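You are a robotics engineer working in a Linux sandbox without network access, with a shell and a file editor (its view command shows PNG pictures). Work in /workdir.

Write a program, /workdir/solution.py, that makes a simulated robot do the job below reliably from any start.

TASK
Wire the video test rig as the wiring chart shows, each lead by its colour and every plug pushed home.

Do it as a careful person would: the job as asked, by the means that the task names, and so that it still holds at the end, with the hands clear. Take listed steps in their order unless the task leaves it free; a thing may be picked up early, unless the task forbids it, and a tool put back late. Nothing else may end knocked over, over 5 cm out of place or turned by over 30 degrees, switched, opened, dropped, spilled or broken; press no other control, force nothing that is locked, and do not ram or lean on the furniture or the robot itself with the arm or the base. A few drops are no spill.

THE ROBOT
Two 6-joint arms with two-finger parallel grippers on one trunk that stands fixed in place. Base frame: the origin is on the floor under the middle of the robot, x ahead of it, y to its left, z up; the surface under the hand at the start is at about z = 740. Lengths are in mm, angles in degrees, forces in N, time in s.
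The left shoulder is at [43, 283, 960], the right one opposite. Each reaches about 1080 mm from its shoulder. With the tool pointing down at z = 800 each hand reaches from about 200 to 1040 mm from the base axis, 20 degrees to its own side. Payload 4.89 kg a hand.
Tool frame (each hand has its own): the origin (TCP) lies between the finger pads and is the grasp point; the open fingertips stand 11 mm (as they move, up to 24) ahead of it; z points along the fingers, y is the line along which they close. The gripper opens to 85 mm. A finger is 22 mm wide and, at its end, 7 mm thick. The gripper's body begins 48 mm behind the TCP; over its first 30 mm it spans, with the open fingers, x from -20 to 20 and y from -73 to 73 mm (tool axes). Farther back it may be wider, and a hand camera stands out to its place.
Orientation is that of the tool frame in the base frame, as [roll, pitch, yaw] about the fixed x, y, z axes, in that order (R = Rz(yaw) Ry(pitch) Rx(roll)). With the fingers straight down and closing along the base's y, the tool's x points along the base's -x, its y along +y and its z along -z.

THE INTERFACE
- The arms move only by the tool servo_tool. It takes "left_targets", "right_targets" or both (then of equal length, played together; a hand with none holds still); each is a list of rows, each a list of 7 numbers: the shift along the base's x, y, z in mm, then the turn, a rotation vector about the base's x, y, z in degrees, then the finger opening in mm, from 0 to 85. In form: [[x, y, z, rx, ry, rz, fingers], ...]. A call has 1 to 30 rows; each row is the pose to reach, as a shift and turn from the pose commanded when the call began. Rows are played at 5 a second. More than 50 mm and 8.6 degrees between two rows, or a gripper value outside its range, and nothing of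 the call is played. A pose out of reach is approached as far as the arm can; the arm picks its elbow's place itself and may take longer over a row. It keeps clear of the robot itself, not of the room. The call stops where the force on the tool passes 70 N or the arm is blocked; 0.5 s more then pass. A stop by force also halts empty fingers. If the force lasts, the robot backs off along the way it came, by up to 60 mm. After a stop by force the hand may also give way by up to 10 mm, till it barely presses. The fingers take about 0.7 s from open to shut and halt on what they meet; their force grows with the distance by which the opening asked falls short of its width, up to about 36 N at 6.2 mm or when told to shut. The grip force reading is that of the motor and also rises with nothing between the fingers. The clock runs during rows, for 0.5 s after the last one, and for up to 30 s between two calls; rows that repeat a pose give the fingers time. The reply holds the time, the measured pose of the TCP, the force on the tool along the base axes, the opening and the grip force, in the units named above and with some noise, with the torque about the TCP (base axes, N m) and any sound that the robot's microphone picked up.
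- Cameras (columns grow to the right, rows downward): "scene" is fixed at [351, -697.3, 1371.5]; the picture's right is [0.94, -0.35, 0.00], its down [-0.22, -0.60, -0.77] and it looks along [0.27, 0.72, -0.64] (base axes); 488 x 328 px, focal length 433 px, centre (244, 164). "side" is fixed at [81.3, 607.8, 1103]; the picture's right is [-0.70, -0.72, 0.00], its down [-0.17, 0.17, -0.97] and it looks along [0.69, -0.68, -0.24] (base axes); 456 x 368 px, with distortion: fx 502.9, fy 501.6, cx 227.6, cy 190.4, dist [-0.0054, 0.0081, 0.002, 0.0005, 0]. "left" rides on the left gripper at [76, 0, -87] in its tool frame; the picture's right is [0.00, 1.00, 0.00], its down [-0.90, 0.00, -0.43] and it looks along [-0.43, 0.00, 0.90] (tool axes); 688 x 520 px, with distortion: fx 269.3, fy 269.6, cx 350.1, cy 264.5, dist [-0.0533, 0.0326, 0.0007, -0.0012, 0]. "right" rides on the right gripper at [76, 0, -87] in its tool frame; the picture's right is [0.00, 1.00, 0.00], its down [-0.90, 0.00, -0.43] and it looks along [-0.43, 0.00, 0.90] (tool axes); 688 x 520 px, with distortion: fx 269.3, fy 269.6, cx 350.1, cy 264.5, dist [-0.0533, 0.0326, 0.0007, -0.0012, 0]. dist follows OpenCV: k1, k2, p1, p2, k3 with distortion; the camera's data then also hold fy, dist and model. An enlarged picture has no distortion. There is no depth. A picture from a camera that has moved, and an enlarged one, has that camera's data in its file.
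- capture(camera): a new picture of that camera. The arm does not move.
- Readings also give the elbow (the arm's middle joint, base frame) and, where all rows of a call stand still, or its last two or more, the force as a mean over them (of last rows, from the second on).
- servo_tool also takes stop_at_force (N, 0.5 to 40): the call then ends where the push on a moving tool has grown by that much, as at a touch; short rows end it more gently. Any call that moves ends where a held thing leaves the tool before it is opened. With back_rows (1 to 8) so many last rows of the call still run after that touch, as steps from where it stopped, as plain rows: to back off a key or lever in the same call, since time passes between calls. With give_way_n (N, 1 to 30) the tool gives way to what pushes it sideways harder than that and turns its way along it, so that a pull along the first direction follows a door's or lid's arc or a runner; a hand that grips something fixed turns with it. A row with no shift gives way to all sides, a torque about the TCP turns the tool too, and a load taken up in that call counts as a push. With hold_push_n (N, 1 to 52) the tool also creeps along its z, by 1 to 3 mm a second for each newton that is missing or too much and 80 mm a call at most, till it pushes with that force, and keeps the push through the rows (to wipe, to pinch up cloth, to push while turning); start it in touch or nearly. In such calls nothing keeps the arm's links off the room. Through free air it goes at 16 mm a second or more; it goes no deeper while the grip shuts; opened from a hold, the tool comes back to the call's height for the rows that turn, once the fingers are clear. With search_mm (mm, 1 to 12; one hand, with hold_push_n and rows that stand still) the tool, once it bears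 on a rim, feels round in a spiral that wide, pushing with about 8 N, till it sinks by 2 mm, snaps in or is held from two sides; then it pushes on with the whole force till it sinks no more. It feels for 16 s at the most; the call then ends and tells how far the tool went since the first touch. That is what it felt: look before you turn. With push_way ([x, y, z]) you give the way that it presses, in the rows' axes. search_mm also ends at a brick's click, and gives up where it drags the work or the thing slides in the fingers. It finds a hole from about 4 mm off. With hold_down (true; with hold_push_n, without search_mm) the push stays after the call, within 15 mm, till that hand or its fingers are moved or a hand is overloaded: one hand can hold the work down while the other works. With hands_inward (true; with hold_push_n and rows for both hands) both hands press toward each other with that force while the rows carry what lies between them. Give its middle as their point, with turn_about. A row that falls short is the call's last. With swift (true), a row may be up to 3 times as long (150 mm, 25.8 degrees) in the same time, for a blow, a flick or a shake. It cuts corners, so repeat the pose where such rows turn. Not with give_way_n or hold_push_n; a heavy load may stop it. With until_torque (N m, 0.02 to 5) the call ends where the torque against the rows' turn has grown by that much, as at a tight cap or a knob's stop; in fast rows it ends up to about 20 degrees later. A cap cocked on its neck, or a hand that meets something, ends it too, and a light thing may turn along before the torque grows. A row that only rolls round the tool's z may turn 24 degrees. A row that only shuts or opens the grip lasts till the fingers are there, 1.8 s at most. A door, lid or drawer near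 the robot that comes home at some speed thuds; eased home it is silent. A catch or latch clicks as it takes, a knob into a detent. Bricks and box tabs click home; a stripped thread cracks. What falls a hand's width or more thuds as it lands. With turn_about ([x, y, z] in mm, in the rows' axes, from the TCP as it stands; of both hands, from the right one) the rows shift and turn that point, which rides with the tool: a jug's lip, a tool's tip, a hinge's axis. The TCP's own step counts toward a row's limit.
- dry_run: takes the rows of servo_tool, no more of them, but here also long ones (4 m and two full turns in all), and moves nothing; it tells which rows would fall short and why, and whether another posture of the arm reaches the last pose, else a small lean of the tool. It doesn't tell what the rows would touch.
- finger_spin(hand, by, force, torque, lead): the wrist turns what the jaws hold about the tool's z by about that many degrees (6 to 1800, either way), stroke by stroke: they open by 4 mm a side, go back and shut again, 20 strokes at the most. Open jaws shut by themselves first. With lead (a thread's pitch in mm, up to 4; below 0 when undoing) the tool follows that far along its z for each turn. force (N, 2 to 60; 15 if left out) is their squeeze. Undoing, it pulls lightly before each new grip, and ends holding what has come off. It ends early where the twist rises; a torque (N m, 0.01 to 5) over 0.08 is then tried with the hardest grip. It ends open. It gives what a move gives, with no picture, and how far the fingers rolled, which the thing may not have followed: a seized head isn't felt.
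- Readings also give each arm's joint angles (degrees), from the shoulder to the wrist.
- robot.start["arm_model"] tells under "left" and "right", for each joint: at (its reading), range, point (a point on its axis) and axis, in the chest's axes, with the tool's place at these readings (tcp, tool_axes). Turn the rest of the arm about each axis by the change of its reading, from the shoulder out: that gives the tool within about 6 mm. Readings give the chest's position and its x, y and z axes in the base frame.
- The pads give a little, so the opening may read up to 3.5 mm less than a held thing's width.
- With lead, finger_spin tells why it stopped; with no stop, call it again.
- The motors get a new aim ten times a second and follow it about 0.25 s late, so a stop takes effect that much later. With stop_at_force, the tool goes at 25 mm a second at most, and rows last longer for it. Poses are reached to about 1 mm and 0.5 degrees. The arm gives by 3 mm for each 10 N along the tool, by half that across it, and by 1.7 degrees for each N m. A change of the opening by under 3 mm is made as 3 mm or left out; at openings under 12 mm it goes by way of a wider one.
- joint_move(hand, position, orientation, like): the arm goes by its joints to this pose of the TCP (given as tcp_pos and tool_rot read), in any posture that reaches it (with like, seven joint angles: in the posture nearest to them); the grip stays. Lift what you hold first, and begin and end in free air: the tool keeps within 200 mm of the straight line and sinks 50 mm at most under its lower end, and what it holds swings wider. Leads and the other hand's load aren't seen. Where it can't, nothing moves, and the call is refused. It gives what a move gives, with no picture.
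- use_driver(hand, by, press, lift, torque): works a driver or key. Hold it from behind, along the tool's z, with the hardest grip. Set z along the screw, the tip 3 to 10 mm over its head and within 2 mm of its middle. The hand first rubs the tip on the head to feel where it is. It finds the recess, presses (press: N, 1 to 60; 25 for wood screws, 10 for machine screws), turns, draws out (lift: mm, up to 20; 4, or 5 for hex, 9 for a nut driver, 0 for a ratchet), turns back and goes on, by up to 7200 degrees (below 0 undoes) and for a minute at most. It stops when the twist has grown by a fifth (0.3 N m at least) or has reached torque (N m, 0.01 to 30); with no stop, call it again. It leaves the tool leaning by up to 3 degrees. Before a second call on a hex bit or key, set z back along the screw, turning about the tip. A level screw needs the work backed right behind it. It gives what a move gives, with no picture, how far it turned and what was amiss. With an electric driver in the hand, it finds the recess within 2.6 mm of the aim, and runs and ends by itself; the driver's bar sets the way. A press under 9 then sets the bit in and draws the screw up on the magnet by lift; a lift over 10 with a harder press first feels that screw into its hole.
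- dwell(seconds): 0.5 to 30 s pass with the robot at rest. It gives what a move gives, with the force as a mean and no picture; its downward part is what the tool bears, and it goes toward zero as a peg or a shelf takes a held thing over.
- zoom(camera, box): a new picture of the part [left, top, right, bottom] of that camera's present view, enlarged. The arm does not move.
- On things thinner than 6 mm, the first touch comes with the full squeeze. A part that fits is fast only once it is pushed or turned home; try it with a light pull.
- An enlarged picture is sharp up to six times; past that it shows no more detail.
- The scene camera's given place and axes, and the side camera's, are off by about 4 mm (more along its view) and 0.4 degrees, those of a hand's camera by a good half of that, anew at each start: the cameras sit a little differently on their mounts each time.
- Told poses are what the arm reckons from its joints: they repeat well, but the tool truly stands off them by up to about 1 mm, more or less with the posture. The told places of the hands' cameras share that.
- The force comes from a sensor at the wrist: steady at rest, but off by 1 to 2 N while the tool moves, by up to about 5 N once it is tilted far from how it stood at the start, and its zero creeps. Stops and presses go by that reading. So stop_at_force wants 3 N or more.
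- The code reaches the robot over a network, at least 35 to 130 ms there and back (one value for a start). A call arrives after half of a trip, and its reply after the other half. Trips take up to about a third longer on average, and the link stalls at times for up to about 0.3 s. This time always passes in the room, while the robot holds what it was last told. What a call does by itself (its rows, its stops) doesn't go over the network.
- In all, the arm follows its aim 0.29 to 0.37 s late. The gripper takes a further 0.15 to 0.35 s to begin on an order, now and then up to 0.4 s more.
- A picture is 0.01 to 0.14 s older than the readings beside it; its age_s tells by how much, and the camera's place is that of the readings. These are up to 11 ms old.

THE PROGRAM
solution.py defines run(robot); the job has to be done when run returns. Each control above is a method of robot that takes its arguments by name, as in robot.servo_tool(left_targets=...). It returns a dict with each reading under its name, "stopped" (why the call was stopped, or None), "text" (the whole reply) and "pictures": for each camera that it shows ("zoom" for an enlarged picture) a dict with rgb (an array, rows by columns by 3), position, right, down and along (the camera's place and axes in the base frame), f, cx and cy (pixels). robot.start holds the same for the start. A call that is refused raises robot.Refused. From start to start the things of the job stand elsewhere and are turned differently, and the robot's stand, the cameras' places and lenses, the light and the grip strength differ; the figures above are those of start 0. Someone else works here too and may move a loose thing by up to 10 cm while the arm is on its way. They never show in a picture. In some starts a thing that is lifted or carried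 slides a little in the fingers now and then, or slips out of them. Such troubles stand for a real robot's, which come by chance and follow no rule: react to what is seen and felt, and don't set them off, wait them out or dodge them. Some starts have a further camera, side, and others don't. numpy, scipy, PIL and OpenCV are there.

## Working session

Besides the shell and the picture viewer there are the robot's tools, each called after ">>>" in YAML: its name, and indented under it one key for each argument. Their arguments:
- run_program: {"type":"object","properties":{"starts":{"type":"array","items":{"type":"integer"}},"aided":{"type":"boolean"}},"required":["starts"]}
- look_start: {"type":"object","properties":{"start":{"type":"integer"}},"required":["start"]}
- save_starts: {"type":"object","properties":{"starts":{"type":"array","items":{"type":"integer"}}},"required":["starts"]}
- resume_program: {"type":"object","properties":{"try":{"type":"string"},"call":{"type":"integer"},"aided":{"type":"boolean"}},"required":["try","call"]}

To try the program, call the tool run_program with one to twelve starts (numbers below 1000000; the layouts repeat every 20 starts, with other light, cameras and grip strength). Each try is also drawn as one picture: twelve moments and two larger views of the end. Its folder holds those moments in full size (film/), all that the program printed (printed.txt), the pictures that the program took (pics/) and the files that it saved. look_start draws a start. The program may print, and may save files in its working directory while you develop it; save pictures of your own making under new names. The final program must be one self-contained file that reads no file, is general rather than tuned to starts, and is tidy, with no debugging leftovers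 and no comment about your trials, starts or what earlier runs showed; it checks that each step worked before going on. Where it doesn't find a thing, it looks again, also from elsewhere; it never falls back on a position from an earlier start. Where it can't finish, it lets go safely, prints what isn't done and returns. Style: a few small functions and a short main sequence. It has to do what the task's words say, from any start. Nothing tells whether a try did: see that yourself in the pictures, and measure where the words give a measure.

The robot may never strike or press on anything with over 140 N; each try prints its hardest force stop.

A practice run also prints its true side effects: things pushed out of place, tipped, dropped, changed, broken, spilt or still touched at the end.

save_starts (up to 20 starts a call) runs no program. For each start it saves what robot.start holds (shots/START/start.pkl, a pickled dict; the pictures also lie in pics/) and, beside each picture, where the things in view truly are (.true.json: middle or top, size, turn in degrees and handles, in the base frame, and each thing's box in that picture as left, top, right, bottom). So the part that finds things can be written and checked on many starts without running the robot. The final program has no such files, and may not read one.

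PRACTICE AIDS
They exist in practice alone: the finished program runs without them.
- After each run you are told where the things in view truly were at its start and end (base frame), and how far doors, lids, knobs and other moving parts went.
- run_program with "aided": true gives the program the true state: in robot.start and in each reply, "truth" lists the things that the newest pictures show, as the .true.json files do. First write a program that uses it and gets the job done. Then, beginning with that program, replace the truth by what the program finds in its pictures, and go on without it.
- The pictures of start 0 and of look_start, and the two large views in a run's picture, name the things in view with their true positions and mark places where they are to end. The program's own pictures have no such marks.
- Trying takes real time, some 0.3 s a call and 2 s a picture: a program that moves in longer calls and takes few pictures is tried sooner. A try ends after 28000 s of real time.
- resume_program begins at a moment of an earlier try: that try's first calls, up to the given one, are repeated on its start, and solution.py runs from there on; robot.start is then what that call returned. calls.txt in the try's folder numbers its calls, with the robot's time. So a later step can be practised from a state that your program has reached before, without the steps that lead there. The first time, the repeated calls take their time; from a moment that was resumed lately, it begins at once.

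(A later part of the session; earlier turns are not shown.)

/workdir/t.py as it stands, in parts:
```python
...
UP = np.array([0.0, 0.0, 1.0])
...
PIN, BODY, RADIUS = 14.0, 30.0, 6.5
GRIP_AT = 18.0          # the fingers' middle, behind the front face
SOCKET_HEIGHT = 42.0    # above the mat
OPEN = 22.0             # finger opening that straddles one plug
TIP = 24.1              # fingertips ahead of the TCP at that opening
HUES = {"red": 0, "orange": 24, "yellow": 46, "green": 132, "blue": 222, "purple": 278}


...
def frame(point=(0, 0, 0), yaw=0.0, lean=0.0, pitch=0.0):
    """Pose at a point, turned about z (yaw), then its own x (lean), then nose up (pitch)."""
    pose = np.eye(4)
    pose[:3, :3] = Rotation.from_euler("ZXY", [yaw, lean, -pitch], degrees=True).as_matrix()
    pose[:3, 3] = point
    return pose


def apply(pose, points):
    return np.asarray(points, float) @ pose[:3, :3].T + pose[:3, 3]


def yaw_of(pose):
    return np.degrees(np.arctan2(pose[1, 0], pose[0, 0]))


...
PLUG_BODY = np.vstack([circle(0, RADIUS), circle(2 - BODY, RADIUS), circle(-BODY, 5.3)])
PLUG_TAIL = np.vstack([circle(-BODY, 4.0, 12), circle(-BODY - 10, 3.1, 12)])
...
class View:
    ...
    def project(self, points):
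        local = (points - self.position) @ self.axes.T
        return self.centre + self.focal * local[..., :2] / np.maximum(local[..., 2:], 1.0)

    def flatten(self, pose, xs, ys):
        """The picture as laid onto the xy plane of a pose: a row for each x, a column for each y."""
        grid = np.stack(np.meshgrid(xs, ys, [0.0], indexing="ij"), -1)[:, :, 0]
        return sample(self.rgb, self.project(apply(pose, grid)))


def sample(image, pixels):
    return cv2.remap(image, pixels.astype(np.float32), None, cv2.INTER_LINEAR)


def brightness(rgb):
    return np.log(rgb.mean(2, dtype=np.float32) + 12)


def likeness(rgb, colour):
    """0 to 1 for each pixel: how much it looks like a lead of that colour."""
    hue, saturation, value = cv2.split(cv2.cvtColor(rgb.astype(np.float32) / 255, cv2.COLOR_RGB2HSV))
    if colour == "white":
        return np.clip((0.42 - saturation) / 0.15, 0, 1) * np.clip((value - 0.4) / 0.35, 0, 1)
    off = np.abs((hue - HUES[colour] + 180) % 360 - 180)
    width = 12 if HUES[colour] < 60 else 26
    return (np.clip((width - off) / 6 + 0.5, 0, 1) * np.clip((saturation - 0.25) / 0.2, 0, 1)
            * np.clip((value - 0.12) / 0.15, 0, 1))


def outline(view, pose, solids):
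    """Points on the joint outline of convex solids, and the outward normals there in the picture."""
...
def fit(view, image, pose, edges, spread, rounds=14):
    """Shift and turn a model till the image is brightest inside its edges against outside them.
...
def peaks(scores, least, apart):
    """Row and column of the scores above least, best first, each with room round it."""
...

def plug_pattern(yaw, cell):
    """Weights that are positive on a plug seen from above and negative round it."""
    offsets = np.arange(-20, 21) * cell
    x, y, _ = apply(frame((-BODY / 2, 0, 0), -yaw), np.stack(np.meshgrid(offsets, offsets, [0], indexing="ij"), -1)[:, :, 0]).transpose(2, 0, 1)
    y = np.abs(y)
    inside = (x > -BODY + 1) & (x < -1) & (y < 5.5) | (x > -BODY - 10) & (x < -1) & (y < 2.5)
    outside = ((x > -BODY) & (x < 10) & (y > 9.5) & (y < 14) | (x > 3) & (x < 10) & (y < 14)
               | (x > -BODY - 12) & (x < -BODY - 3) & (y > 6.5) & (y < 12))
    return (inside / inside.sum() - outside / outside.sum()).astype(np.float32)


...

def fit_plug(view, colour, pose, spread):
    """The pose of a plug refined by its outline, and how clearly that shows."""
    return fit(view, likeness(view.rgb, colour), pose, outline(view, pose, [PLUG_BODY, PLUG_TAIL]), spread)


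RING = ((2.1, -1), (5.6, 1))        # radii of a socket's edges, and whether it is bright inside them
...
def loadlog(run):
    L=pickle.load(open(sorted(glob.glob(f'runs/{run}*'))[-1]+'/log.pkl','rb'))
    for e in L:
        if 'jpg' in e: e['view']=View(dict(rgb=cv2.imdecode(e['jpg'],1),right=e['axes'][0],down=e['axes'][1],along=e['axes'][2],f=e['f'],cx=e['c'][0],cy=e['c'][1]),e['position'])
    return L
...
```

```bash
cd /workdir && python - <<'E'
import re
s=open('p1.py').read()
s=s.replace('''HUES = {"red": 0, "orange": 24, "yellow": 46, "green": 132, "blue": 222, "purple": 278}
''','''HUES = {"red": (1, 12), "orange": (24, 11), "yellow": (46, 11),      # middle and half range (degrees)
        "green": (132, 22), "blue": (221, 18), "purple": (274, 26)}
COLOURS = [*HUES, "white"]
''')
s=s.replace('''        return np.clip((0.42 - saturation) / 0.15, 0, 1) * np.clip((value - 0.4) / 0.35, 0, 1)
    off = np.abs((hue - HUES[colour] + 180) % 360 - 180)
    width = 12 if HUES[colour] < 60 else 26
    return (np.clip((width - off) / 6 + 0.5, 0, 1) * np.clip((saturation - 0.25) / 0.2, 0, 1)
            * np.clip((value - 0.12) / 0.15, 0, 1))
''','''        return ramp(saturation, 0.36, 0.2) * ramp(value, 0.42, 0.75)
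    middle, reach = HUES[colour]
    off = np.abs((hue - middle + 180) % 360 - 180)
    return ramp(off, reach + 3, reach - 3) * ramp(saturation, 0.25, 0.48) * ramp(value, 0.12, 0.27)
''')
s=s.replace('''def likeness(''','''def ramp(values, zero, one):
    return np.clip((values - zero) / (one - zero), 0, 1)


def likeness(''')
open('p1.py','w').write(s)
s=open('p3.py').read()
a=s.index('def plug_pattern'); b=s.index('def fit_plug')
s=s[:a]+'''def plug_zones(yaw, cell):
    """Seen from above: masks of a plug's body and tail, and of the free room beside and before it."""
    offsets = np.arange(-30, 30.1, cell)
    x, y, _ = np.moveaxis(apply(frame((-BODY / 2, 0, 0), -yaw), grid(offsets, offsets)), -1, 0)
    along = (x > 2 - BODY) & (x < -2)
    zones = (along & (abs(y) < 5.5), (x > -BODY - 10) & (x < -BODY - 2) & (abs(y) < 3),
             along & (abs(y - 11.5) < 2), along & (abs(y + 11.5) < 2), (x > 3) & (x < 11) & (abs(y) < 7))
    return [(zone / zone.sum()).astype(np.float32) for zone in zones]


def find_plugs(view, mat, colour, xs, ys):
    """Scores and poses of the plugs of a colour that lie within xs and ys of the mat's frame."""
    cell, yaws, scores = 1.5, np.arange(0, 360, 12), []
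    xs, ys, plane = np.arange(*xs, cell), np.arange(*ys, cell), mat @ frame(UP * RADIUS)
    image = likeness(view.flatten(plane, xs, ys), colour)
    for yaw in yaws:
        body, tail, *room = (cv2.filter2D(image, -1, zone) for zone in plug_zones(yaw, cell))
        scores.append(0.75 * body + 0.25 * tail - 0.6 * np.max(room, 0))
    best = np.max(scores, 0)
    return [(best[i, j], plane @ frame((xs[i], ys[j], 0), yaws[np.argmax([s[i, j] for s in scores])])
             @ frame((BODY / 2, 0, 0))) for i, j in peaks(best, LEAST, (14, 14))]

LEAST=0.5

'''+s[b:]
open('p3.py','w').write(s)
s=open('p1.py').read()
s=s.replace('''        grid = np.stack(np.meshgrid(xs, ys, [0.0], indexing="ij"), -1)[:, :, 0]
        return sample(self.rgb, self.project(apply(pose, grid)))''','''        return sample(self.rgb, self.project(apply(pose, grid(xs, ys))))''')
s=s.replace('''def yaw_of(''','''def grid(xs, ys):
    """Points of the xy plane: a row for each x, a column for each y."""
    return np.stack(np.meshgrid(xs, ys, [0.0], indexing="ij"), -1)[:, :, 0]


def yaw_of(''')
open('p1.py','w').write(s)
E
cat p1.py p3.py dbg.py > t.py && cat >> t.py <<'E'
for r in ('008_start2','008_start7','008_start10'):
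    L=loadlog(r); V=[e for e in L if 'view' in e]; rig=[e for e in L if e['who']=='rig'][0]['rig']
    for i in (2,3,6,7):
        v=V[i]['view']; t=time.time(); out=[]
        for c in COLOURS:
            P=find_plugs(v,frame((0,0,748)),c,(330,1000),(-520,620)) if i<4 else find_plugs(v,rig,c,(-330,-12),(-420,420))
            for s,p in P:
                q=np.linalg.inv(rig)@p
                out.append('%s %.2f (%d,%d,%d)'%(c[0],s,q[0,3],q[1,3],yaw_of(q)))
        print(r,i,'%.1fs'%(time.time()-t),' | '.join(out))
E
python t.py
```

```text
008_start2 2 14.1s r 1.00 (-137,171,95) | r 0.93 (226,141,-96) | r 0.69 (-142,119,-108) | r 0.68 (226,193,95) | r 0.55 (33,283,95) | r 0.53 (-144,-175,-108) | r 0.53 (-133,-243,-84) | r 0.52 (-127,-145,-84) | r 0.51 (-143,-68,-96) | r 0.51 (-126,80,-72) | o 0.99 (-74,160,95) | o 0.79 (27,272,83) | o 0.76 (11,301,83) | o 0.73 (-67,108,-72) | o 0.70 (0,313,-144) | o 0.63 (-72,-272,-84) | o 0.63 (0,221,-132) | o 0.62 (-261,-195,-84) | o 0.57 (161,373,47) | o 0.56 (19,229,-156) | o 0.55 (-259,345,83) | o 0.54 (-256,36,-72) | o 0.53 (171,231,-36) | o 0.53 (-268,93,107) | o 0.53 (-65,-81,-72) | o 0.52 (-86,-21,107) | o 0.51 (-86,-14,-108) | o 0.51 (-84,-198,-108) | o 0.51 (-66,39,71) | o 0.50 (-64,68,-72) | o 0.50 (-68,-176,-84) | y 1.00 (-199,161,95) | y 0.71 (-204,109,-108) | y 0.67 (241,202,-24) | y 0.63 (113,-267,143) | y 0.62 (150,-296,-96) | y 0.61 (112,216,179) | y 0.61 (265,203,-12) | y 0.55 (146,-271,-108) | y 0.55 (288,214,11) | y 0.54 (-201,-216,-96) | y 0.54 (162,238,71) | y 0.54 (111,-32,167) | y 0.50 (217,211,11) | y 0.50 (-209,-8,107) | y 0.50 (158,-223,-60) | y 0.50 (158,-318,-84) | y 0.50 (158,64,-72) | g 1.00 (-230,300,95) | g 1.00 (-226,-194,-84) | g 0.93 (245,141,-96) | g 0.74 (-221,-142,71) | g 0.73 (-221,249,-72) |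 g 0.68 (246,193,95) | g 0.58 (-235,62,-96) | g 0.55 (-220,59,83) | g 0.54 (-233,0,-108) | g 0.53 (-238,114,-108) | g 0.53 (-238,-97,-108) | g 0.53 (-220,159,-84) | g 0.51 (-216,-23,71) | b 1.00 (-44,304,95) | b 1.00 (-45,-188,-96) | b 0.85 (265,142,-96) | b 0.75 (-49,-137,107) | b 0.73 (-49,251,-108) | b 0.62 (268,194,83) | b 0.61 (30,274,-96) | b 0.60 (-55,84,-108) | b 0.60 (-30,6,71) | b 0.57 (-32,183,71) | b 0.56 (-37,135,71) | b 0.55 (-55,-74,-108) | b 0.55 (-51,132,-108) | b 0.53 (-55,90,107) | b 0.53 (-53,-89,107) | b 0.52 (-30,0,-72) | b 0.51 (-34,-141,-72) | b 0.50 (-36,55,83) | b 0.50 (-50,254,107) | p 0.98 (-101,292,83) | p 0.98 (-106,-202,-96) | p 0.75 (-111,-150,107) | p 0.71 (-110,241,-108) | w 0.92 (-162,309,83) | w 0.92 (-165,-185,-84) | w 0.91 (180,-377,167) | w 0.74 (-173,-133,107) | w 0.71 (-5,-27,119) | w 0.68 (-173,257,-108) | w 0.63 (255,29,95) | w 0.62 (235,199,35) | w 0.62 (231,345,-144) | w 0.62 (255,199,155) | w 0.60 (232,186,-156) | w 0.58 (257,100,-96) | w 0.58 (236,57,95) | w 0.58 (256,158,95) | w 0.58 (170,199,131) | w 0.57 (264,155,-72) | w 0.57 (126,-49,47) | w 0.56 (128,-261,-36) | w 0.55 (245,141,11) | w 0.54 (207,-374,131) | w 0.53 (253,363,179) | w 0.52 (236,-25,-96) | w 0.52 (272,-356,-96) | w 0.52 (20,-265,-120) | w 0.51 (262,-185,-72) | w 0.51 (17,-48,119) | w 0.51 (231,-56,107) | w 0.51 (261,-43,-84) | w 0.50 (-281,330,-120) | w 0.50 (242,-29,71) | w 0.50 (0,-144,155) | w 0.50 (250,-86,107)
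008_start2 3 13.9s r 1.00 (-132,-321,-84) | r 0.95 (226,241,-96) | r 0.93 (-133,163,83) | r 0.74 (-127,-270,71) | r 0.67 (231,294,83) | r 0.63 (-142,112,-108) | r 0.56 (-139,-149,95) | r 0.55 (-143,-74,-96) | r 0.53 (-122,-121,-72) | r 0.52 (-122,-117,71) | o 1.00 (-71,160,83) | o 1.00 (-71,-335,-84) | o 0.92 (-261,107,83) | o 0.80 (55,-378,0) | o 0.77 (252,318,11) | o 0.76 (-66,-282,71) | o 0.75 (-67,108,-72) | o 0.71 (28,-372,11) | o 0.71 (260,-382,-24) | o 0.70 (-221,-383,-24) | o 0.69 (158,-235,-168) | o 0.66 (225,315,47) | o 0.65 (-181,-381,-12) | o 0.64 (-269,-31,-108) | o 0.63 (-16,-381,-12) | o 0.63 (-77,-370,167) | o 0.63 (-164,-382,-168) | o 0.63 (-269,-53,-108) | o 0.63 (-256,22,-72) | o 0.62 (-256,55,-72) | o 0.62 (-256,-103,-72) | o 0.62 (-255,-79,-72) | o 0.62 (-256,28,71) | o 0.62 (-256,-125,-72) | o 0.62 (-105,-370,167) | o 0.62 (-23,-370,167) | o 0.61 (-128,-369,167) | o 0.60 (-267,-344,119) | o 0.60 (-256,-148,-72) | o 0.59 (-268,-203,-108) | o 0.59 (-256,-170,-72) | o 0.59 (-186,-371,167) | o 0.56 (274,333,23) | o 0.55 (186,-385,-132) | o 0.55 (-66,-67,83) | o 0.54 (-266,-316,-108) | o 0.54 (184,-227,143) | o 0.54 (-267,-227,-108) | o 0.54 (191,-312,119) | o 0.54 (-83,-46,-96) | o 0.52 (-267,-290,-108) | o 0.51 (246,-345,35) | o 0.51 (-254,-320,71) | o 0.51 (-83,6,95) | o 0.51 (200,302,59) | o 0.51 (-81,-248,107) | o 0.51 (-64,63,-72) | o 0.51 (-82,-206,-108) | o 0.51 (-267,-250,-108) | o 0.50 (168,254,-96) | o 0.50 (-78,85,-96) | y 0.99 (-194,-333,-84) | y 0.72 (-189,-282,71) | y 0.71 (-194,137,83) | y 0.54 (-189,-65,83) | y 0.52 (-209,-13,107) | y 0.50 (-190,90,83) | g 0.98 (-229,-195,-96) | g 0.88 (246,255,-96) | g 0.73 (-234,-143,107) | g 0.62 (251,307,83) | g 0.62 (-229,120,83) | g 0.62 (-217,22,-72) | g 0.54 (-233,-5,-108) | g 0.54 (-238,-89,107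) | g 0.54 (-237,61,-96) | g 0.53 (-216,-28,71) | g 0.52 (-216,-34,-72) | g 0.52 (-238,-95,-108) | g 0.51 (-223,-120,83) | b 0.99 (-40,-188,-84) | b 0.89 (266,270,-96) | b 0.75 (-35,-135,71) | b 0.61 (-44,199,95) | b 0.61 (269,322,83) | b 0.58 (-30,-9,-72) | b 0.56 (-55,95,107) | b 0.53 (-33,-32,-84) | b 0.52 (-34,-138,-72) | b 0.52 (-37,129,71) | b 0.51 (-53,-72,-108) | b 0.51 (-53,-75,107) | b 0.51 (-52,128,-108) | b 0.50 (-47,13,-96) | p 0.99 (-106,-199,-96) | p 0.68 (-97,-147,71) | p 0.53 (-104,172,83) | p 0.50 (-117,118,107) | w 0.85 (-163,-183,-84) | w 0.72 (228,299,59) | w 0.71 (252,300,-120) | w 0.67 (-158,-132,71) | w 0.62 (261,266,83) | w 0.62 (-3,-211,-144) | w 0.61 (-274,100,83) | w 0.59 (-282,-382,131) | w 0.57 (127,5,47) | w 0.57 (265,162,-72) | w 0.56 (166,-221,-144) | w 0.55 (259,223,179) | w 0.55 (235,-59,-96) | w 0.55 (236,75,-96) | w 0.55 (235,250,95) | w 0.54 (188,-384,131) | w 0.54 (275,293,95) | w 0.54 (244,-66,47) | w 0.53 (244,64,23) | w 0.53 (252,27,107) | w 0.53 (-1,-177,-144) | w 0.53 (256,67,179) | w 0.53 (264,-59,-72) | w 0.53 (242,207,23) | w 0.53 (-283,-541,-144) | w 0.52 (265,50,71) | w 0.52 (-2,-63,-144) | w 0.52 (129,-208,-48) | w 0.52 (265,134,71) | w 0.51 (241,169,83) | w 0.51 (236,21,-96) | w 0.51 (-1,-130,-144)
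008_start2 6 4.4s r 0.99 (-133,170,84) | r 0.69 (-142,119,-108) | r 0.57 (-137,-64,-84) | o 0.98 (-73,158,84) | o 0.74 (-68,107,-72) | o 0.64 (-262,-28,-84) | o 0.58 (-74,-82,-84) | o 0.58 (-256,39,-72) | o 0.56 (-256,99,72) | o 0.53 (-270,17,-108) | o 0.53 (-260,340,84) | o 0.53 (-90,-12,108) | o 0.51 (-256,116,-72) | o 0.51 (-90,-18,-108) | o 0.50 (-270,-5,-108) | y 0.96 (-201,158,96) | y 0.68 (-205,107,-108) | y 0.50 (-200,-49,-84) | g 1.00 (-231,299,96) | g 0.72 (-235,248,-108) | g 0.56 (-237,134,96) | g 0.54 (-237,64,-96) | g 0.53 (-218,30,-72) | g 0.53 (-223,-35,-84) | g 0.51 (-234,0,-108) | g 0.51 (-217,179,72) | b 1.00 (-41,305,84) | b 0.75 (-37,254,-72) | b 0.65 (-52,-83,-96) | b 0.57 (-58,86,-108) | b 0.57 (-34,6,72) | b 0.54 (-43,108,-84) | b 0.54 (-51,160,96) | b 0.54 (-38,153,-84) | b 0.53 (-34,5,-72) | b 0.52 (-54,-31,96) | b 0.51 (-58,90,108) | p 0.99 (-108,292,96) | p 0.72 (-98,240,-72) | p 0.51 (-111,-68,-96) | w 0.90 (-164,311,84) | w 0.71 (-174,260,-108) | w 0.58 (-294,-23,-96) | w 0.52 (-292,404,96) | w 0.51 (-277,143,-72) | w 0.50 (-281,266,-72)
008_start2 7 4.5s r 1.00 (-133,-319,-84) | r 0.71 (-142,-267,108) | r 0.61 (-133,71,84) | r 0.53 (-144,-174,-108) | r 0.52 (-148,-39,108) | o 0.98 (-76,-335,-96) | o 0.86 (-260,38,84) | o 0.77 (-235,-376,-23) | o 0.76 (-81,-284,108) | o 0.64 (-271,-333,119) | o 0.62 (-256,-63,-72) | o 0.62 (-256,-36,-72) | o 0.62 (-270,-12,-108) | o 0.61 (-256,-57,72) | o 0.59 (-86,-378,-168) | o 0.59 (-59,-378,-168) | o 0.59 (-256,-303,-72) | o 0.59 (-256,-114,-72) | o 0.58 (-110,-378,-168) | o 0.58 (-256,-233,72) | o 0.57 (-70,85,84) | o 0.57 (-37,-378,-168) | o 0.57 (-256,-326,-72) | o 0.57 (-140,-378,-168) | o 0.57 (-185,-378,-168) | o 0.57 (-270,-141,-108) | o 0.57 (-211,-376,-12) | o 0.57 (-270,-165,-108) | o 0.57 (-256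,-224,-72) | o 0.57 (-270,-159,108) | o 0.55 (-163,-378,-168) | o 0.55 (-208,-378,-168) | o 0.54 (-286,-380,-144) | o 0.52 (-88,-17,108) | o 0.52 (-67,-84,-72) | o 0.51 (-85,-242,108) | o 0.50 (-70,10,-84) | y 0.98 (-194,-331,-84) | y 0.69 (-190,-279,72) | y 0.54 (-194,55,84) | g 0.99 (-226,-194,-84) | g 0.71 (-221,-143,72) | g 0.60 (-223,43,84) | g 0.52 (-234,-8,-108) | g 0.50 (-238,-102,-108) | b 0.99 (-41,-188,-84) | b 0.75 (-37,-137,72) | b 0.64 (-52,95,96) | b 0.57 (-32,-9,-72) | b 0.52 (-40,-114,84) | b 0.51 (-34,-3,72) | b 0.50 (-55,-83,108) | p 1.00 (-108,-200,-96) | p 0.72 (-98,-149,72) | p 0.59 (-108,74,96) | w 0.85 (-164,-184,-84) | w 0.64 (-174,-132,108) | w 0.57 (-304,-378,144)
008_start7 2 14.7s r 0.99 (-139,-324,-95) | r 0.99 (-134,169,84) | r 0.74 (-144,-272,108) | r 0.69 (-144,117,-107) | r 0.53 (-145,-178,-107) | r 0.52 (-129,-145,-83) | o 1.00 (-74,-338,-83) | o 1.00 (-74,158,84) | o 0.88 (-2,306,-119) | o 0.79 (-82,-286,108) | o 0.76 (0,264,-119) | o 0.75 (-69,106,-71) | o 0.72 (-7,218,-131) | o 0.66 (25,232,-143) | o 0.65 (13,337,-155) | o 0.59 (-270,93,-107) | o 0.59 (-270,150,108) | o 0.57 (169,394,48) | o 0.57 (-259,343,84) | o 0.57 (-270,84,108) | o 0.55 (-269,15,-107) | o 0.55 (-269,313,108) | o 0.54 (-271,172,108) | o 0.54 (0,263,132) | o 0.54 (-270,241,108) | o 0.52 (-269,195,108) | o 0.51 (44,381,84) | o 0.51 (-86,-205,-107) | o 0.51 (-66,-88,-71) | o 0.50 (-90,-19,108) | o 0.50 (-255,264,72) | o 0.50 (-269,262,-107) | y 0.99 (-197,159,84) | y 0.97 (-202,-327,-95) | y 0.71 (-205,107,-107) | y 0.70 (107,226,-179) | y 0.69 (-191,-276,72) | y 0.56 (110,-18,156) | y 0.51 (166,251,60) | y 0.51 (139,-134,96) | y 0.50 (14,345,0) | g 1.00 (-232,-196,-95) | g 1.00 (-227,298,84) | g 0.75 (-223,-144,72) | g 0.72 (-236,245,-107) | g 0.59 (-219,25,-71) |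 g 0.57 (-238,61,-95) | g 0.55 (-239,129,96) | g 0.52 (-219,172,72) | g 0.52 (-240,-96,-107) | g 0.52 (-240,-92,108) | g 0.52 (-218,-22,72) | g 0.51 (-234,0,-107) | b 1.00 (-42,302,84) | b 1.00 (-43,-192,-83) | b 0.77 (-51,-140,108) | b 0.75 (-37,250,-71) | b 0.61 (-58,79,-107) | b 0.61 (-33,6,72) | b 0.59 (42,308,60) | b 0.59 (-35,181,72) | b 0.58 (-56,-74,-107) | b 0.58 (-52,228,-107) | b 0.57 (-54,124,-107) | b 0.57 (-56,-89,108) | b 0.56 (-43,101,-83) | b 0.55 (-58,85,108) | b 0.55 (-39,-118,72) | b 0.54 (-39,53,84) | b 0.54 (-33,0,-71) | b 0.51 (-35,204,-71) | b 0.50 (-51,210,108) | p 1.00 (-109,-200,-95) | p 1.00 (-104,291,84) | p 0.73 (-99,239,-71) | p 0.72 (-100,-148,72) | w 0.90 (-166,311,84) | w 0.90 (-324,-248,-179) | w 0.89 (-94,-373,-179) | w 0.87 (-166,-187,-83) | w 0.81 (-271,-247,0) | w 0.79 (23,-421,-47) | w 0.74 (237,229,24) | w 0.71 (-175,-136,108) | w 0.71 (-318,-209,-179) | w 0.70 (-174,259,-107) | w 0.63 (-71,-380,-167) | w 0.62 (-4,-26,120) | w 0.62 (14,348,-95) | w 0.58 (200,-362,132) | w 0.57 (-292,362,168) | w 0.57 (172,13,-131) | w 0.57 (163,137,-131) | w 0.57 (107,-27,-95) | w 0.57 (167,127,144) | w 0.57 (131,-254,-47) | w 0.56 (176,170,-119) | w 0.56 (176,-23,120) | w 0.56 (-266,-208,0) | w 0.54 (169,222,144) | w 0.54 (133,-39,36) | w 0.53 (166,4,132) | w 0.53 (-176,69,-95) | w 0.53 (-331,354,144) | w 0.52 (-177,138,96) | w 0.52 (200,-499,-143) | w 0.51 (-158,36,-71) | w 0.51 (172,352,-131) | w 0.51 (-325,42,-143) | w 0.50 (-275,44,-35) | w 0.50 (175,-255,-143)
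008_start7 3 14.2s r 1.00 (-136,-322,-95) | r 0.73 (-127,-270,72) | r 0.56 (-130,91,84) | r 0.55 (-139,-153,96) | r 0.51 (-142,-75,-95) | r 0.51 (-125,-154,-83) | o 1.00 (-74,-335,-95) | o 0.75 (-65,-283,72) | o 0.67 (65,-342,-95) | o 0.67 (-75,114,96) | o 0.60 (-260,31,84) | o 0.55 (-85,-18,108) | o 0.53 (-62,61,-71) | o 0.52 (-67,-65,84) | o 0.51 (-81,-211,-107) | o 0.50 (-85,-24,-107) | o 0.50 (-81,-249,108) | y 0.98 (-197,-333,-95) | y 0.71 (-202,-282,108) | y 0.63 (112,22,-167) | y 0.60 (170,229,60) | y 0.58 (130,-203,-143) | y 0.55 (179,-201,-35) | y 0.53 (-193,60,84) | g 1.00 (-229,-194,-95) | g 0.73 (-220,-141,72) | g 0.65 (-221,46,84) | g 0.54 (-215,-27,72) | g 0.52 (-228,18,96) | g 0.51 (-237,-101,-107) | g 0.51 (-237,-98,108) | b 0.96 (-43,-190,-95) | b 0.75 (-34,-134,72) | b 0.71 (-43,131,84) | b 0.65 (-30,-14,-71) | b 0.63 (-54,94,108) | b 0.59 (-53,-82,-107) | b 0.57 (-53,-82,108) | b 0.57 (-33,-140,-71) | b 0.56 (-45,10,-95) | b 0.54 (-38,68,84) | b 0.53 (-34,-37,-83) | p 0.99 (-106,-202,-95) | p 0.71 (-97,-150,72) | p 0.53 (-108,100,96) | w 0.86 (-167,-186,-95) | w 0.72 (180,-201,-119) | w 0.71 (-172,-134,108) | w 0.69 (0,-217,-119) | w 0.68 (-272,27,60) | w 0.63 (-164,74,96) | w 0.58 (-320,-381,132) | w 0.57 (135,-198,-47) | w 0.57 (135,17,48) | w 0.53 (-323,-194,-143) | w 0.53 (133,211,60) | w 0.52 (-319,-633,-143) | w 0.51 (175,231,144) | w 0.51 (-153,49,72) | w 0.50 (-327,3,144)
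008_start7 6 4.4s r 0.99 (-134,169,84) | r 0.69 (-144,117,-108) | r 0.51 (-139,-65,-84) | o 0.98 (-78,158,96) | o 0.84 (-260,-34,-84) | o 0.77 (-262,344,84) | o 0.75 (-70,107,-72) | o 0.67 (-257,77,-72) | o 0.65 (-270,99,-108) | o 0.65 (-270,62,108) | o 0.64 (-270,122,-108) | o 0.63 (-270,11,-108) | o 0.62 (-270,159,-108) | o 0.61 (-270,209,-108) | o 0.61 (-76,-82,-84) | o 0.60 (-257,260,72) | o 0.59 (-256,-11,-72) | o 0.59 (-257,302,72) | o 0.59 (-257,186,-72) | o 0.51 (-227,352,23) | y 0.96 (-196,160,84) | y 0.69 (-191,108,-72) | y 0.51 (-200,-47,-84) | g 1.00 (-232,295,96) | g 0.68 (-237,242,-108) | g 0.56 (-223,-44,-84) | g 0.54 (-218,26,-72) | g 0.53 (-218,176,72) | g 0.52 (-241,105,-108) | b 0.99 (-48,302,96) | b 0.74 (-40,251,-72) | b 0.65 (-54,-85,-96) | b 0.59 (-60,84,-108) | b 0.59 (-35,3,72) | b 0.57 (-37,183,72) | b 0.56 (-41,135,72) | b 0.55 (-55,132,-108) | b 0.54 (-35,-2,-72) | b 0.52 (-60,90,108) | b 0.52 (-57,-60,-108) | b 0.51 (-54,228,-108) | p 0.98 (-109,292,96) | p 0.73 (-100,240,-72) | p 0.54 (-111,-70,-96) | w 0.89 (-166,310,84) | w 0.71 (-35,240,180) | w 0.69 (-175,258,-108) | w 0.68 (-34,143,180) | w 0.57 (-277,137,-59) | w 0.56 (-295,329,-120) | w 0.54 (-293,186,119) | w 0.54 (-303,401,144) | w 0.53 (-295,323,119) | w 0.53 (-279,185,-59) | w 0.53 (-279,252,59) | w 0.52 (-295,263,-120) | w 0.51 (-277,108,-59)
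008_start7 7 4.4s r 1.00 (-133,-320,-84) | r 0.71 (-128,-269,72) | r 0.54 (-127,-151,-84) | r 0.52 (-141,-151,96) | r 0.51 (-124,-126,-72) | o 1.00 (-76,-334,-96) | o 0.73 (-81,-282,108) | o 0.69 (-259,35,84) | o 0.61 (-76,86,96) | o 0.57 (-88,-21,108) | o 0.53 (-68,-67,84) | o 0.52 (-81,-265,-96) | o 0.51 (-81,-184,96) | o 0.50 (-85,8,96) | o 0.50 (-70,-187,-84) | y 0.98 (-199,-334,-96) | y 0.73 (-204,-282,108) | y 0.52 (-194,49,84) | y 0.50 (-190,-67,84) | g 1.00 (-231,-193,-96) | g 0.73 (-221,-141,72) | g 0.62 (-221,44,84) | g 0.52 (-217,-24,72) | b 0.97 (-41,-190,-84) | b 0.71 (-51,91,96) | b 0.70 (-49,-138,108) | b 0.59 (-32,-8,-72) | b 0.57 (-32,-2,72) | b 0.56 (-35,-141,-72) | b 0.55 (-55,-75,-108) | b 0.55 (-55,-84,108) | b 0.52 (-38,53,84) | p 0.97 (-108,-202,-96) | p 0.74 (-98,-150,72) | p 0.51 (-108,76,96) | w 0.87 (-169,-184,-96) | w 0.68 (-174,-132,108) | w 0.63 (-268,30,48) | w 0.54 (-301,-403,-144) | w 0.53 (-261,-347,11) | w 0.52 (-161,55,84)
008_start10 2 14.4s r 1.00 (-134,169,88) | r 1.00 (-135,-326,-91) | r 0.83 (178,122,-91) | r 0.68 (-128,-267,76) | r 0.63 (-141,110,-103) | r 0.55 (-139,-151,100) | r 0.52 (-121,-106,76) | r 0.51 (-127,-180,76) | r 0.51 (-141,-203,100) | r 0.51 (-128,-65,88) | r 0.50 (-146,-45,112) | o 1.00 (-74,156,88) | o 1.00 (263,148,88) | o 1.00 (-72,-341,-91) | o 0.72 (-253,-191,-79) | o 0.66 (-66,-282,76) | o 0.65 (-79,97,-103) | o 0.62 (-251,208,64) | o 0.59 (-263,-166,-91) | o 0.56 (274,93,-67) | o 0.56 (9,207,-139) | o 0.55 (-84,-28,-103) | o 0.54 (-63,74,76) | o 0.54 (13,350,124) | o 0.54 (-79,-179,100) | o 0.54 (138,197,-55) | o 0.52 (-62,-105,76) | o 0.52 (-65,-187,-79) | o 0.52 (132,348,52) | o 0.51 (-80,-261,-103) | o 0.51 (-66,-207,76) | o 0.50 (-62,-80,-67) | y 1.00 (-197,156,88) | y 1.00 (284,104,-91) | y 0.94 (-194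,-334,-91) | y 0.64 (-203,97,-103) | y 0.61 (-188,-275,76) | y 0.57 (273,159,112) | y 0.56 (119,-115,-115) | y 0.55 (132,10,64) | y 0.55 (134,-169,-67) | y 0.54 (138,199,172) | y 0.53 (-207,-29,-103) | y 0.53 (120,199,100) | y 0.52 (-202,-206,-103) | y 0.52 (358,185,-43) | y 0.51 (131,-20,64) | y 0.51 (-187,78,76) | g 1.00 (-227,-198,-91) | g 0.82 (194,163,88) | g 0.66 (-221,-139,76) | g 0.62 (-216,46,76) | g 0.61 (-230,234,100) | g 0.59 (-230,20,100) | g 0.58 (-232,53,-91) | g 0.57 (-218,-40,-79) | g 0.55 (-234,-72,100) | g 0.55 (-236,130,100) | g 0.55 (-217,156,-79) | b 1.00 (-43,301,88) | b 1.00 (-41,-194,-91) | b 0.86 (209,117,-91) | b 0.68 (-36,-134,76) | b 0.62 (-49,243,-103) | b 0.61 (-30,11,76) | b 0.61 (-52,110,100) | b 0.57 (-34,157,-79) | b 0.57 (-51,-81,-103) | b 0.54 (-49,152,100) | b 0.52 (-32,33,-67) | b 0.51 (-50,-48,-115) | p 1.00 (-104,289,88) | p 1.00 (-104,-204,-91) | p 0.94 (244,110,-91) | p 0.65 (-96,-147,76) | p 0.61 (-111,231,-103) | w 0.93 (-166,303,88) | w 0.90 (-167,-190,-91) | w 0.85 (-282,-122,-79) | w 0.81 (-285,170,64) | w 0.75 (0,-41,100) | w 0.73 (-292,-97,-91) | w 0.66 (401,398,4) | w 0.66 (-179,-373,148) | w 0.64 (-159,-133,76) | w 0.64 (143,-135,-115) | w 0.64 (165,181,148) | w 0.61 (274,46,-91) | w 0.61 (236,140,52) | w 0.60 (200,179,136) | w 0.59 (142,-68,124) | w 0.58 (130,188,136) | w 0.58 (280,134,64) | w 0.58 (274,170,136) | w 0.57 (138,-179,-139) | w 0.57 (-39,-370,40) | w 0.57 (115,-65,40) | w 0.56 (193,355,-151) | w 0.56 (257,156,-31) | w 0.56 (274,7,100) | w 0.56 (7,-282,-127) | w 0.55 (-173,246,-103) | w 0.54 (458,155,52) | w 0.54 (269,102,160) | w 0.53 (259,122,-67) | w 0.53 (254,104,-7) | w 0.52 (256,60,-91) | w 0.52 (-373,85,172) | w 0.52 (179,-102,-7) | w 0.51 (311,39,-79) | w 0.51 (202,116,-7) | w 0.51 (259,33,-31) | w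 0.50 (-283,137,28)
008_start10 3 14.8s r 1.00 (-137,168,88) | r 1.00 (-137,-322,-91) | r 0.67 (-130,-265,76) | r 0.62 (-144,109,-103) | r 0.56 (-145,-156,100) | r 0.53 (-127,-143,-79) | r 0.52 (-132,-185,76) | r 0.51 (-149,-57,-103) | r 0.51 (-146,-239,-103) | r 0.50 (-133,-71,88) | o 1.00 (-75,155,88) | o 0.99 (-76,-338,-91) | o 0.71 (-69,-279,76) | o 0.64 (-81,97,-103) | o 0.58 (-89,-36,-103) | o 0.56 (-68,76,76) | o 0.55 (-85,-183,100) | o 0.54 (-69,-184,-79) | o 0.53 (-67,-106,76) | o 0.52 (-85,-257,-103) | o 0.51 (-67,-87,-67) | y 1.00 (-199,158,88) | y 1.00 (-199,-334,-91) | y 0.97 (157,159,88) | y 0.70 (164,29,64) | y 0.67 (166,-42,-55) | y 0.66 (150,64,112) | y 0.66 (161,-162,-91) | y 0.65 (150,127,112) | y 0.65 (-318,-290,-175) | y 0.65 (164,65,-67) | y 0.64 (-115,-375,4) | y 0.64 (166,-75,-67) | y 0.64 (-255,200,64) | y 0.63 (-205,100,-103) | y 0.62 (-192,-275,76) | y 0.62 (167,-117,-67) | y 0.59 (-302,-317,100) | y 0.56 (126,-2,148) | y 0.53 (-286,-372,-55) | y 0.51 (-319,-235,-175) | y 0.51 (-211,-33,-103) | g 1.00 (-230,-195,-91) | g 0.66 (-224,-137,76) | g 0.64 (-227,228,88) | g 0.59 (-220,43,76) | g 0.58 (-234,20,100) | g 0.58 (-236,49,-91) | g 0.56 (-221,-19,76) | g 0.56 (-221,150,-79) | g 0.54 (-238,-79,100) | g 0.52 (-241,121,100) | b 0.96 (-45,-193,-91) | b 0.73 (-43,235,88) | b 0.72 (-39,-133,76) | b 0.64 (-35,9,76) | b 0.64 (-56,101,100) | b 0.61 (-38,153,-79) | b 0.61 (-56,-91,-103) | b 0.58 (-43,99,-79) | b 0.57 (-55,-104,112) | b 0.56 (-53,31,112) | b 0.56 (-56,-55,-115) | b 0.56 (-38,33,-67) | b 0.53 (-52,157,100) | b 0.51 (-51,178,-103) | p 1.00 (-107,-201,-91) | p 0.68 (-105,257,88) | p 0.64 (-99,-144,76) | w 0.88 (-169,-188,-91) | w 0.70 (-116,-379,40) | w 0.67 (312,104,88) | w 0.67 (-168,283,88) | w 0.67 (167,157,124) | w 0.67 (336,87,100) |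 w 0.65 (258,122,88) | w 0.65 (280,114,100) | w 0.64 (-161,-131,76) | w 0.64 (-469,-20,-163) | w 0.63 (27,-226,-43) | w 0.63 (3,-35,100) | w 0.60 (306,25,-103) | w 0.59 (171,-146,-139) | w 0.59 (4,-148,112) | w 0.58 (149,-27,40) | w 0.57 (254,25,-103) | w 0.57 (325,-2,-19) | w 0.57 (5,-89,136) | w 0.56 (5,-108,100) | w 0.56 (361,82,112) | w 0.55 (280,78,100) | w 0.55 (279,10,-103) | w 0.55 (253,93,100) | w 0.55 (37,-31,16) | w 0.54 (267,-63,-79) | w 0.54 (3,-67,172) | w 0.53 (1,-206,-115) | w 0.53 (254,-4,100) | w 0.53 (263,11,4) | w 0.52 (20,-130,136) | w 0.52 (276,-3,136) | w 0.52 (-429,-386,136) | w 0.50 (242,130,40)
008_start10 6 4.6s r 0.99 (-139,169,96) | r 0.69 (-130,117,-72) | r 0.53 (-136,-62,-84) | o 1.00 (-73,157,84) | o 0.73 (-68,105,-72) | o 0.61 (-74,-79,-84) | o 0.53 (-85,-41,-96) | o 0.52 (-88,-12,-108) | o 0.52 (-252,-32,-48) | o 0.51 (-68,39,72) | y 0.96 (-201,158,96) | y 0.71 (-205,107,-108) | y 0.57 (-199,-49,-84) | g 0.97 (-232,298,96) | g 0.73 (-237,246,-108) | g 0.60 (-221,-43,-84) | g 0.55 (-237,133,96) | g 0.55 (-237,63,-96) | g 0.55 (-217,24,-72) | b 1.00 (-43,304,84) | b 0.75 (-38,252,-72) | b 0.64 (-52,-89,-96) | b 0.57 (-34,2,72) | b 0.56 (-58,84,-108) | b 0.56 (-35,180,72) | b 0.54 (-34,-2,-72) | b 0.53 (-40,135,72) | b 0.52 (-58,90,108) | b 0.51 (-55,-66,-108) | b 0.50 (-55,129,-108) | p 0.97 (-109,290,96) | p 0.73 (-112,239,-108) | p 0.53 (-109,-74,-96) | w 0.93 (-164,308,84) | w 0.83 (-293,209,84) | w 0.73 (-292,-20,-84) | w 0.69 (-175,257,-108) | w 0.69 (-287,135,-72) | w 0.67 (-301,123,108) | w 0.65 (-287,186,72) | w 0.62 (-286,71,-72) | w 0.55 (-286,48,-72) | w 0.55 (-300,30,108)
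008_start10 7 4.7s r 1.00 (-133,-322,-84) | r 0.72 (-142,-270,108) | r 0.58 (-133,62,84) | o 1.00 (-71,-335,-84) | o 0.74 (-81,-284,108) | o 0.58 (-71,74,84) | o 0.52 (-67,-89,-72) | o 0.51 (-88,-29,108) | o 0.51 (-85,-243,108) | y 0.97 (-199,-335,-96) | y 0.74 (-204,-284,108) | g 1.00 (-231,-194,-96) | g 0.71 (-221,-143,72) | g 0.53 (-223,37,84) | b 0.95 (-46,-191,-96) | b 0.76 (-37,-140,72) | b 0.65 (-51,82,96) | b 0.55 (-37,-32,-84) | b 0.55 (-34,-6,-72) | b 0.55 (-57,-72,108) | b 0.54 (-40,-117,84) | b 0.51 (-54,-43,96) | b 0.51 (-55,-95,108) | b 0.50 (-40,52,84) | p 0.98 (-108,-202,-96) | p 0.70 (-98,-150,72) | p 0.51 (-108,70,96) | w 0.91 (-297,-393,180) | w 0.86 (-164,-188,-84) | w 0.79 (-289,-55,84) | w 0.72 (-174,-137,108) | w 0.63 (-291,-278,-96) | w 0.63 (-283,-95,72) | w 0.59 (-295,-143,108) | w 0.58 (-273,-402,-156) | w 0.57 (-286,-349,84) | w 0.56 (-283,-194,-72) | w 0.56 (-297,-146,-108) | w 0.51 (-38,-232,168)
```

```bash
cd /workdir && cat > p3.py <<'E'


# ---------------------------------------------------------------- finding things

def distinct(finds, apart):
    """Of (score, pose) pairs, the best ones that lie apart from each other."""
    kept = []
    for score, pose in sorted(finds, key=lambda find: -find[0]):
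        if all(distance(pose, other) > apart for _, other in kept):
            kept.append((score, pose))
    return kept


def mat_area(view):
    """1 for the pixels within the mat's outline, else 0."""
    bare = cv2.morphologyEx((likeness(view.rgb, "mat") > 0.5).astype(np.uint8), cv2.MORPH_OPEN, np.ones((5, 5)))
    patches = cv2.findContours(bare, cv2.RETR_EXTERNAL, cv2.CHAIN_APPROX_SIMPLE)[0]
    patches = [p for p in patches if cv2.contourArea(p) > 0.01 * bare.size]
    return cv2.fillConvexPoly(bare * 0, cv2.convexHull(np.vstack(patches)), 1) if patches else bare


# Round a plug's middle, seen from above: its two flanks, its tail, and the free room beside and before it.
ZONES = np.array([grid(np.linspace(*xs, 7), ys).reshape(-1, 3) for xs, ys in (
    ((-13, 13), (3.2, 5.2)), ((-13, 13), (-3.2, -5.2)), ((-26, -17), (-2, 2)),
    ((-13, 13), (10, 13)), ((-13, 13), (-10, -13)), ((18, 25), (-3.5, 3.5)))])


def find_plugs(view, mat, colour, xs, ys):
    """Scores and middles of the plugs of a colour that lie within xs and ys of the mat's frame."""
    image = likeness(view.rgb, colour) * mat_area(view)
    spots = apply(mat, grid(np.arange(*xs, 1.5), np.arange(*ys, 1.5)) + UP * RADIUS)
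    spots = spots[sample(cv2.blur(image, (5, 5)), view.project(spots)) > 0.6][:30000]
    finds = []
    for yaw in range(0, 360, 10) if len(spots) else ():
        pixels = view.project(spots[:, None] + apply(frame(yaw=yaw), ZONES.reshape(-1, 3)))
        left, right, tail, *room = sample(image, pixels).reshape(len(spots), len(ZONES), -1).mean(2).T
        scores = np.minimum(left, right) * (0.7 + 0.3 * tail) - 0.5 * np.max(room, 0)
        finds += [(score, frame(spot, yaw)) for score, spot in zip(scores[scores > LEAST], spots[scores > LEAST])]
    return distinct(finds, 16)

LEAST=0.4

def fit_plug(view, colour, pose, spread):
    """The pose of a plug refined by its outline, and how clearly that shows."""
    return fit(view, likeness(view.rgb, colour), pose, outline(view, pose, [PLUG_BODY, PLUG_TAIL]), spread)


def find_sockets(view, rig, depths, ys):
    """Scores and poses of the empty sockets that face the robot, within depths and ys of the rig's frame."""
    zs, ys = np.arange(-7, 7.1, 0.5), np.arange(*ys, 0.5)
    radius = np.hypot(*np.meshgrid(zs, zs))
    pattern = cv2.GaussianBlur(((radius > HOLE) & (radius < RING)).astype(np.float32), (0, 0), 1)
    finds = []
    for depth in np.arange(*depths, 0.75):
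        strip = brightness(view.flatten(rig @ frame((depth, 0, SOCKET_HEIGHT), pitch=90), zs, ys))
        scores = cv2.matchTemplate(strip, pattern, cv2.TM_CCOEFF_NORMED, mask=(radius < RING + 1).astype(np.float32))[0]
        finds += [(score, rig @ frame((depth, y + 7, SOCKET_HEIGHT))) for score, y in zip(scores, ys) if 0.62 < score < 1]
    return distinct(finds, 15)
E
python - <<'E'
s=open('/workdir/p1.py').read()
s=s.replace('''SOCKET_HEIGHT = 42.0''','''HOLE, RING = 2.1, 5.6    # radii of a socket's hole and of its bright ring
SOCKET_HEIGHT = 42.0''')
s=s.replace('''def yaw_of(''','''def distance(pose, other):
    return np.linalg.norm(pose[:3, 3] - other[:3, 3])


def yaw_of(''')
s=s.replace('''    middle, reach = HUES[colour]
''','''    if colour == "mat":
        return ramp(abs(hue - 178), 30, 24) * ramp(saturation, 0.15, 0.25) * ramp(value, 0.1, 0.2)
    middle, reach = HUES[colour]
''')
open('/workdir/p1.py','w').write(s)
E
cat p1.py p3.py dbg.py > t.py && cat >> t.py <<'E'
TR={'blue':(-43,98),'orange':(-74,-48),'purple':(-105,86),'red':(-136,-34),'white':(-167,104),'yellow':(-198,-46),'green':(-229,98)}
for r in ('008_start2','008_start7','008_start10'):
    L=loadlog(r); V=[e for e in L if 'view' in e]; rig=[e for e in L if e['who']=='rig'][0]['rig']
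    for i in (2,3,6,7):
        v=V[i]['view']; t=time.time(); good=[];bad=[]
        for c in COLOURS:
            P=find_plugs(v,frame((0,0,748)),c,(330,1000),(-520,620)) if i<4 else find_plugs(v,rig,c,(-330,-12),(-420,420))
            for s,p in P:
                q=np.linalg.inv(rig)@p
                ok=min(np.hypot(q[0,3]-TR[c][0],q[1,3]+44-TR[c][1]-k*234) for k in(1,-1))<12
                (good if ok else bad).append((round(float(s),2),c[0],int(q[0,3]),int(q[1,3])))
        print(r,i,'%.1fs'%(time.time()-t),len(good),sorted(good)[:2],'bad',len(bad),sorted(bad)[::-1][:3])
E
python t.py
```

```text
008_start2 2 1.6s 12 [(0.43, 'w', -166, -183), (0.99, 'b', -43, -173)] bad 26 [(0.76, 'w', 19, -246), (0.68, 'w', 6, -51), (0.68, 'b', -42, 273)]
008_start2 3 1.1s 10 [(0.43, 'r', -134, 160), (0.76, 'r', -136, 144)] bad 19 [(0.78, 'w', 7, -195), (0.74, 'w', 3, -33), (0.73, 'w', 7, -160)]
008_start2 6 0.7s 7 [(1.0, 'b', -43, 287), (1.0, 'g', -227, 283)] bad 7 [(0.68, 'y', -198, 129), (0.62, 'r', -136, 141), (0.58, 'b', -44, 271)]
008_start2 7 0.7s 8 [(0.43, 'o', -71, -334), (0.9, 'w', -167, -168)] bad 7 [(0.67, 'r', -136, -288), (0.66, 'b', -43, -157), (0.61, 'p', -104, -169)]
008_start7 2 3.9s 18 [(0.45, 'w', -167, -185), (0.47, 'o', -74, -336)] bad 44 [(0.83, 'o', 4, 234), (0.62, 'w', 9, -40), (0.61, 'w', 40, -241)]
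008_start7 3 2.8s 8 [(0.54, 'w', -166, -183), (0.98, 'w', -164, -167)] bad 28 [(0.67, 'g', -226, -163), (0.66, 'w', 19, -13), (0.64, 'w', 8, -199)]
008_start7 6 0.7s 7 [(0.95, 'w', -168, 292), (0.99, 'p', -108, 273)] bad 12 [(0.64, 'w', -19, 241), (0.6, 'w', -20, 144), (0.59, 'y', -199, 127)]
008_start7 7 0.8s 9 [(0.42, 'w', -166, -184), (0.49, 'y', -196, -333)] bad 7 [(0.7, 'b', -43, -158), (0.64, 'g', -227, -163), (0.63, 'p', -105, -169)]
008_start10 2 1.4s 14 [(0.66, 'g', -228, -168), (0.7, 'w', -165, 291)] bad 24 [(0.71, 'r', -134, -293), (0.68, 'o', -72, -307), (0.67, 'w', 5, -78)]
008_start10 3 1.2s 14 [(0.47, 'y', -195, -335), (0.48, 'p', -103, -202)] bad 16 [(0.75, 'w', 2, -46), (0.66, 'w', 1, -78), (0.61, 'r', -137, 137)]
008_start10 6 0.7s 7 [(0.94, 'w', -168, 292), (0.96, 'p', -106, 274)] bad 7 [(0.63, 'b', -45, 271), (0.61, 'w', -168, 275), (0.61, 'r', -136, 139)]
008_start10 7 0.7s 8 [(0.49, 'o', -73, -336), (0.84, 'w', -166, -169)] bad 8 [(0.61, 'b', -45, -159), (0.58, 'r', -136, -289), (0.58, 'o', -75, -303)]
```

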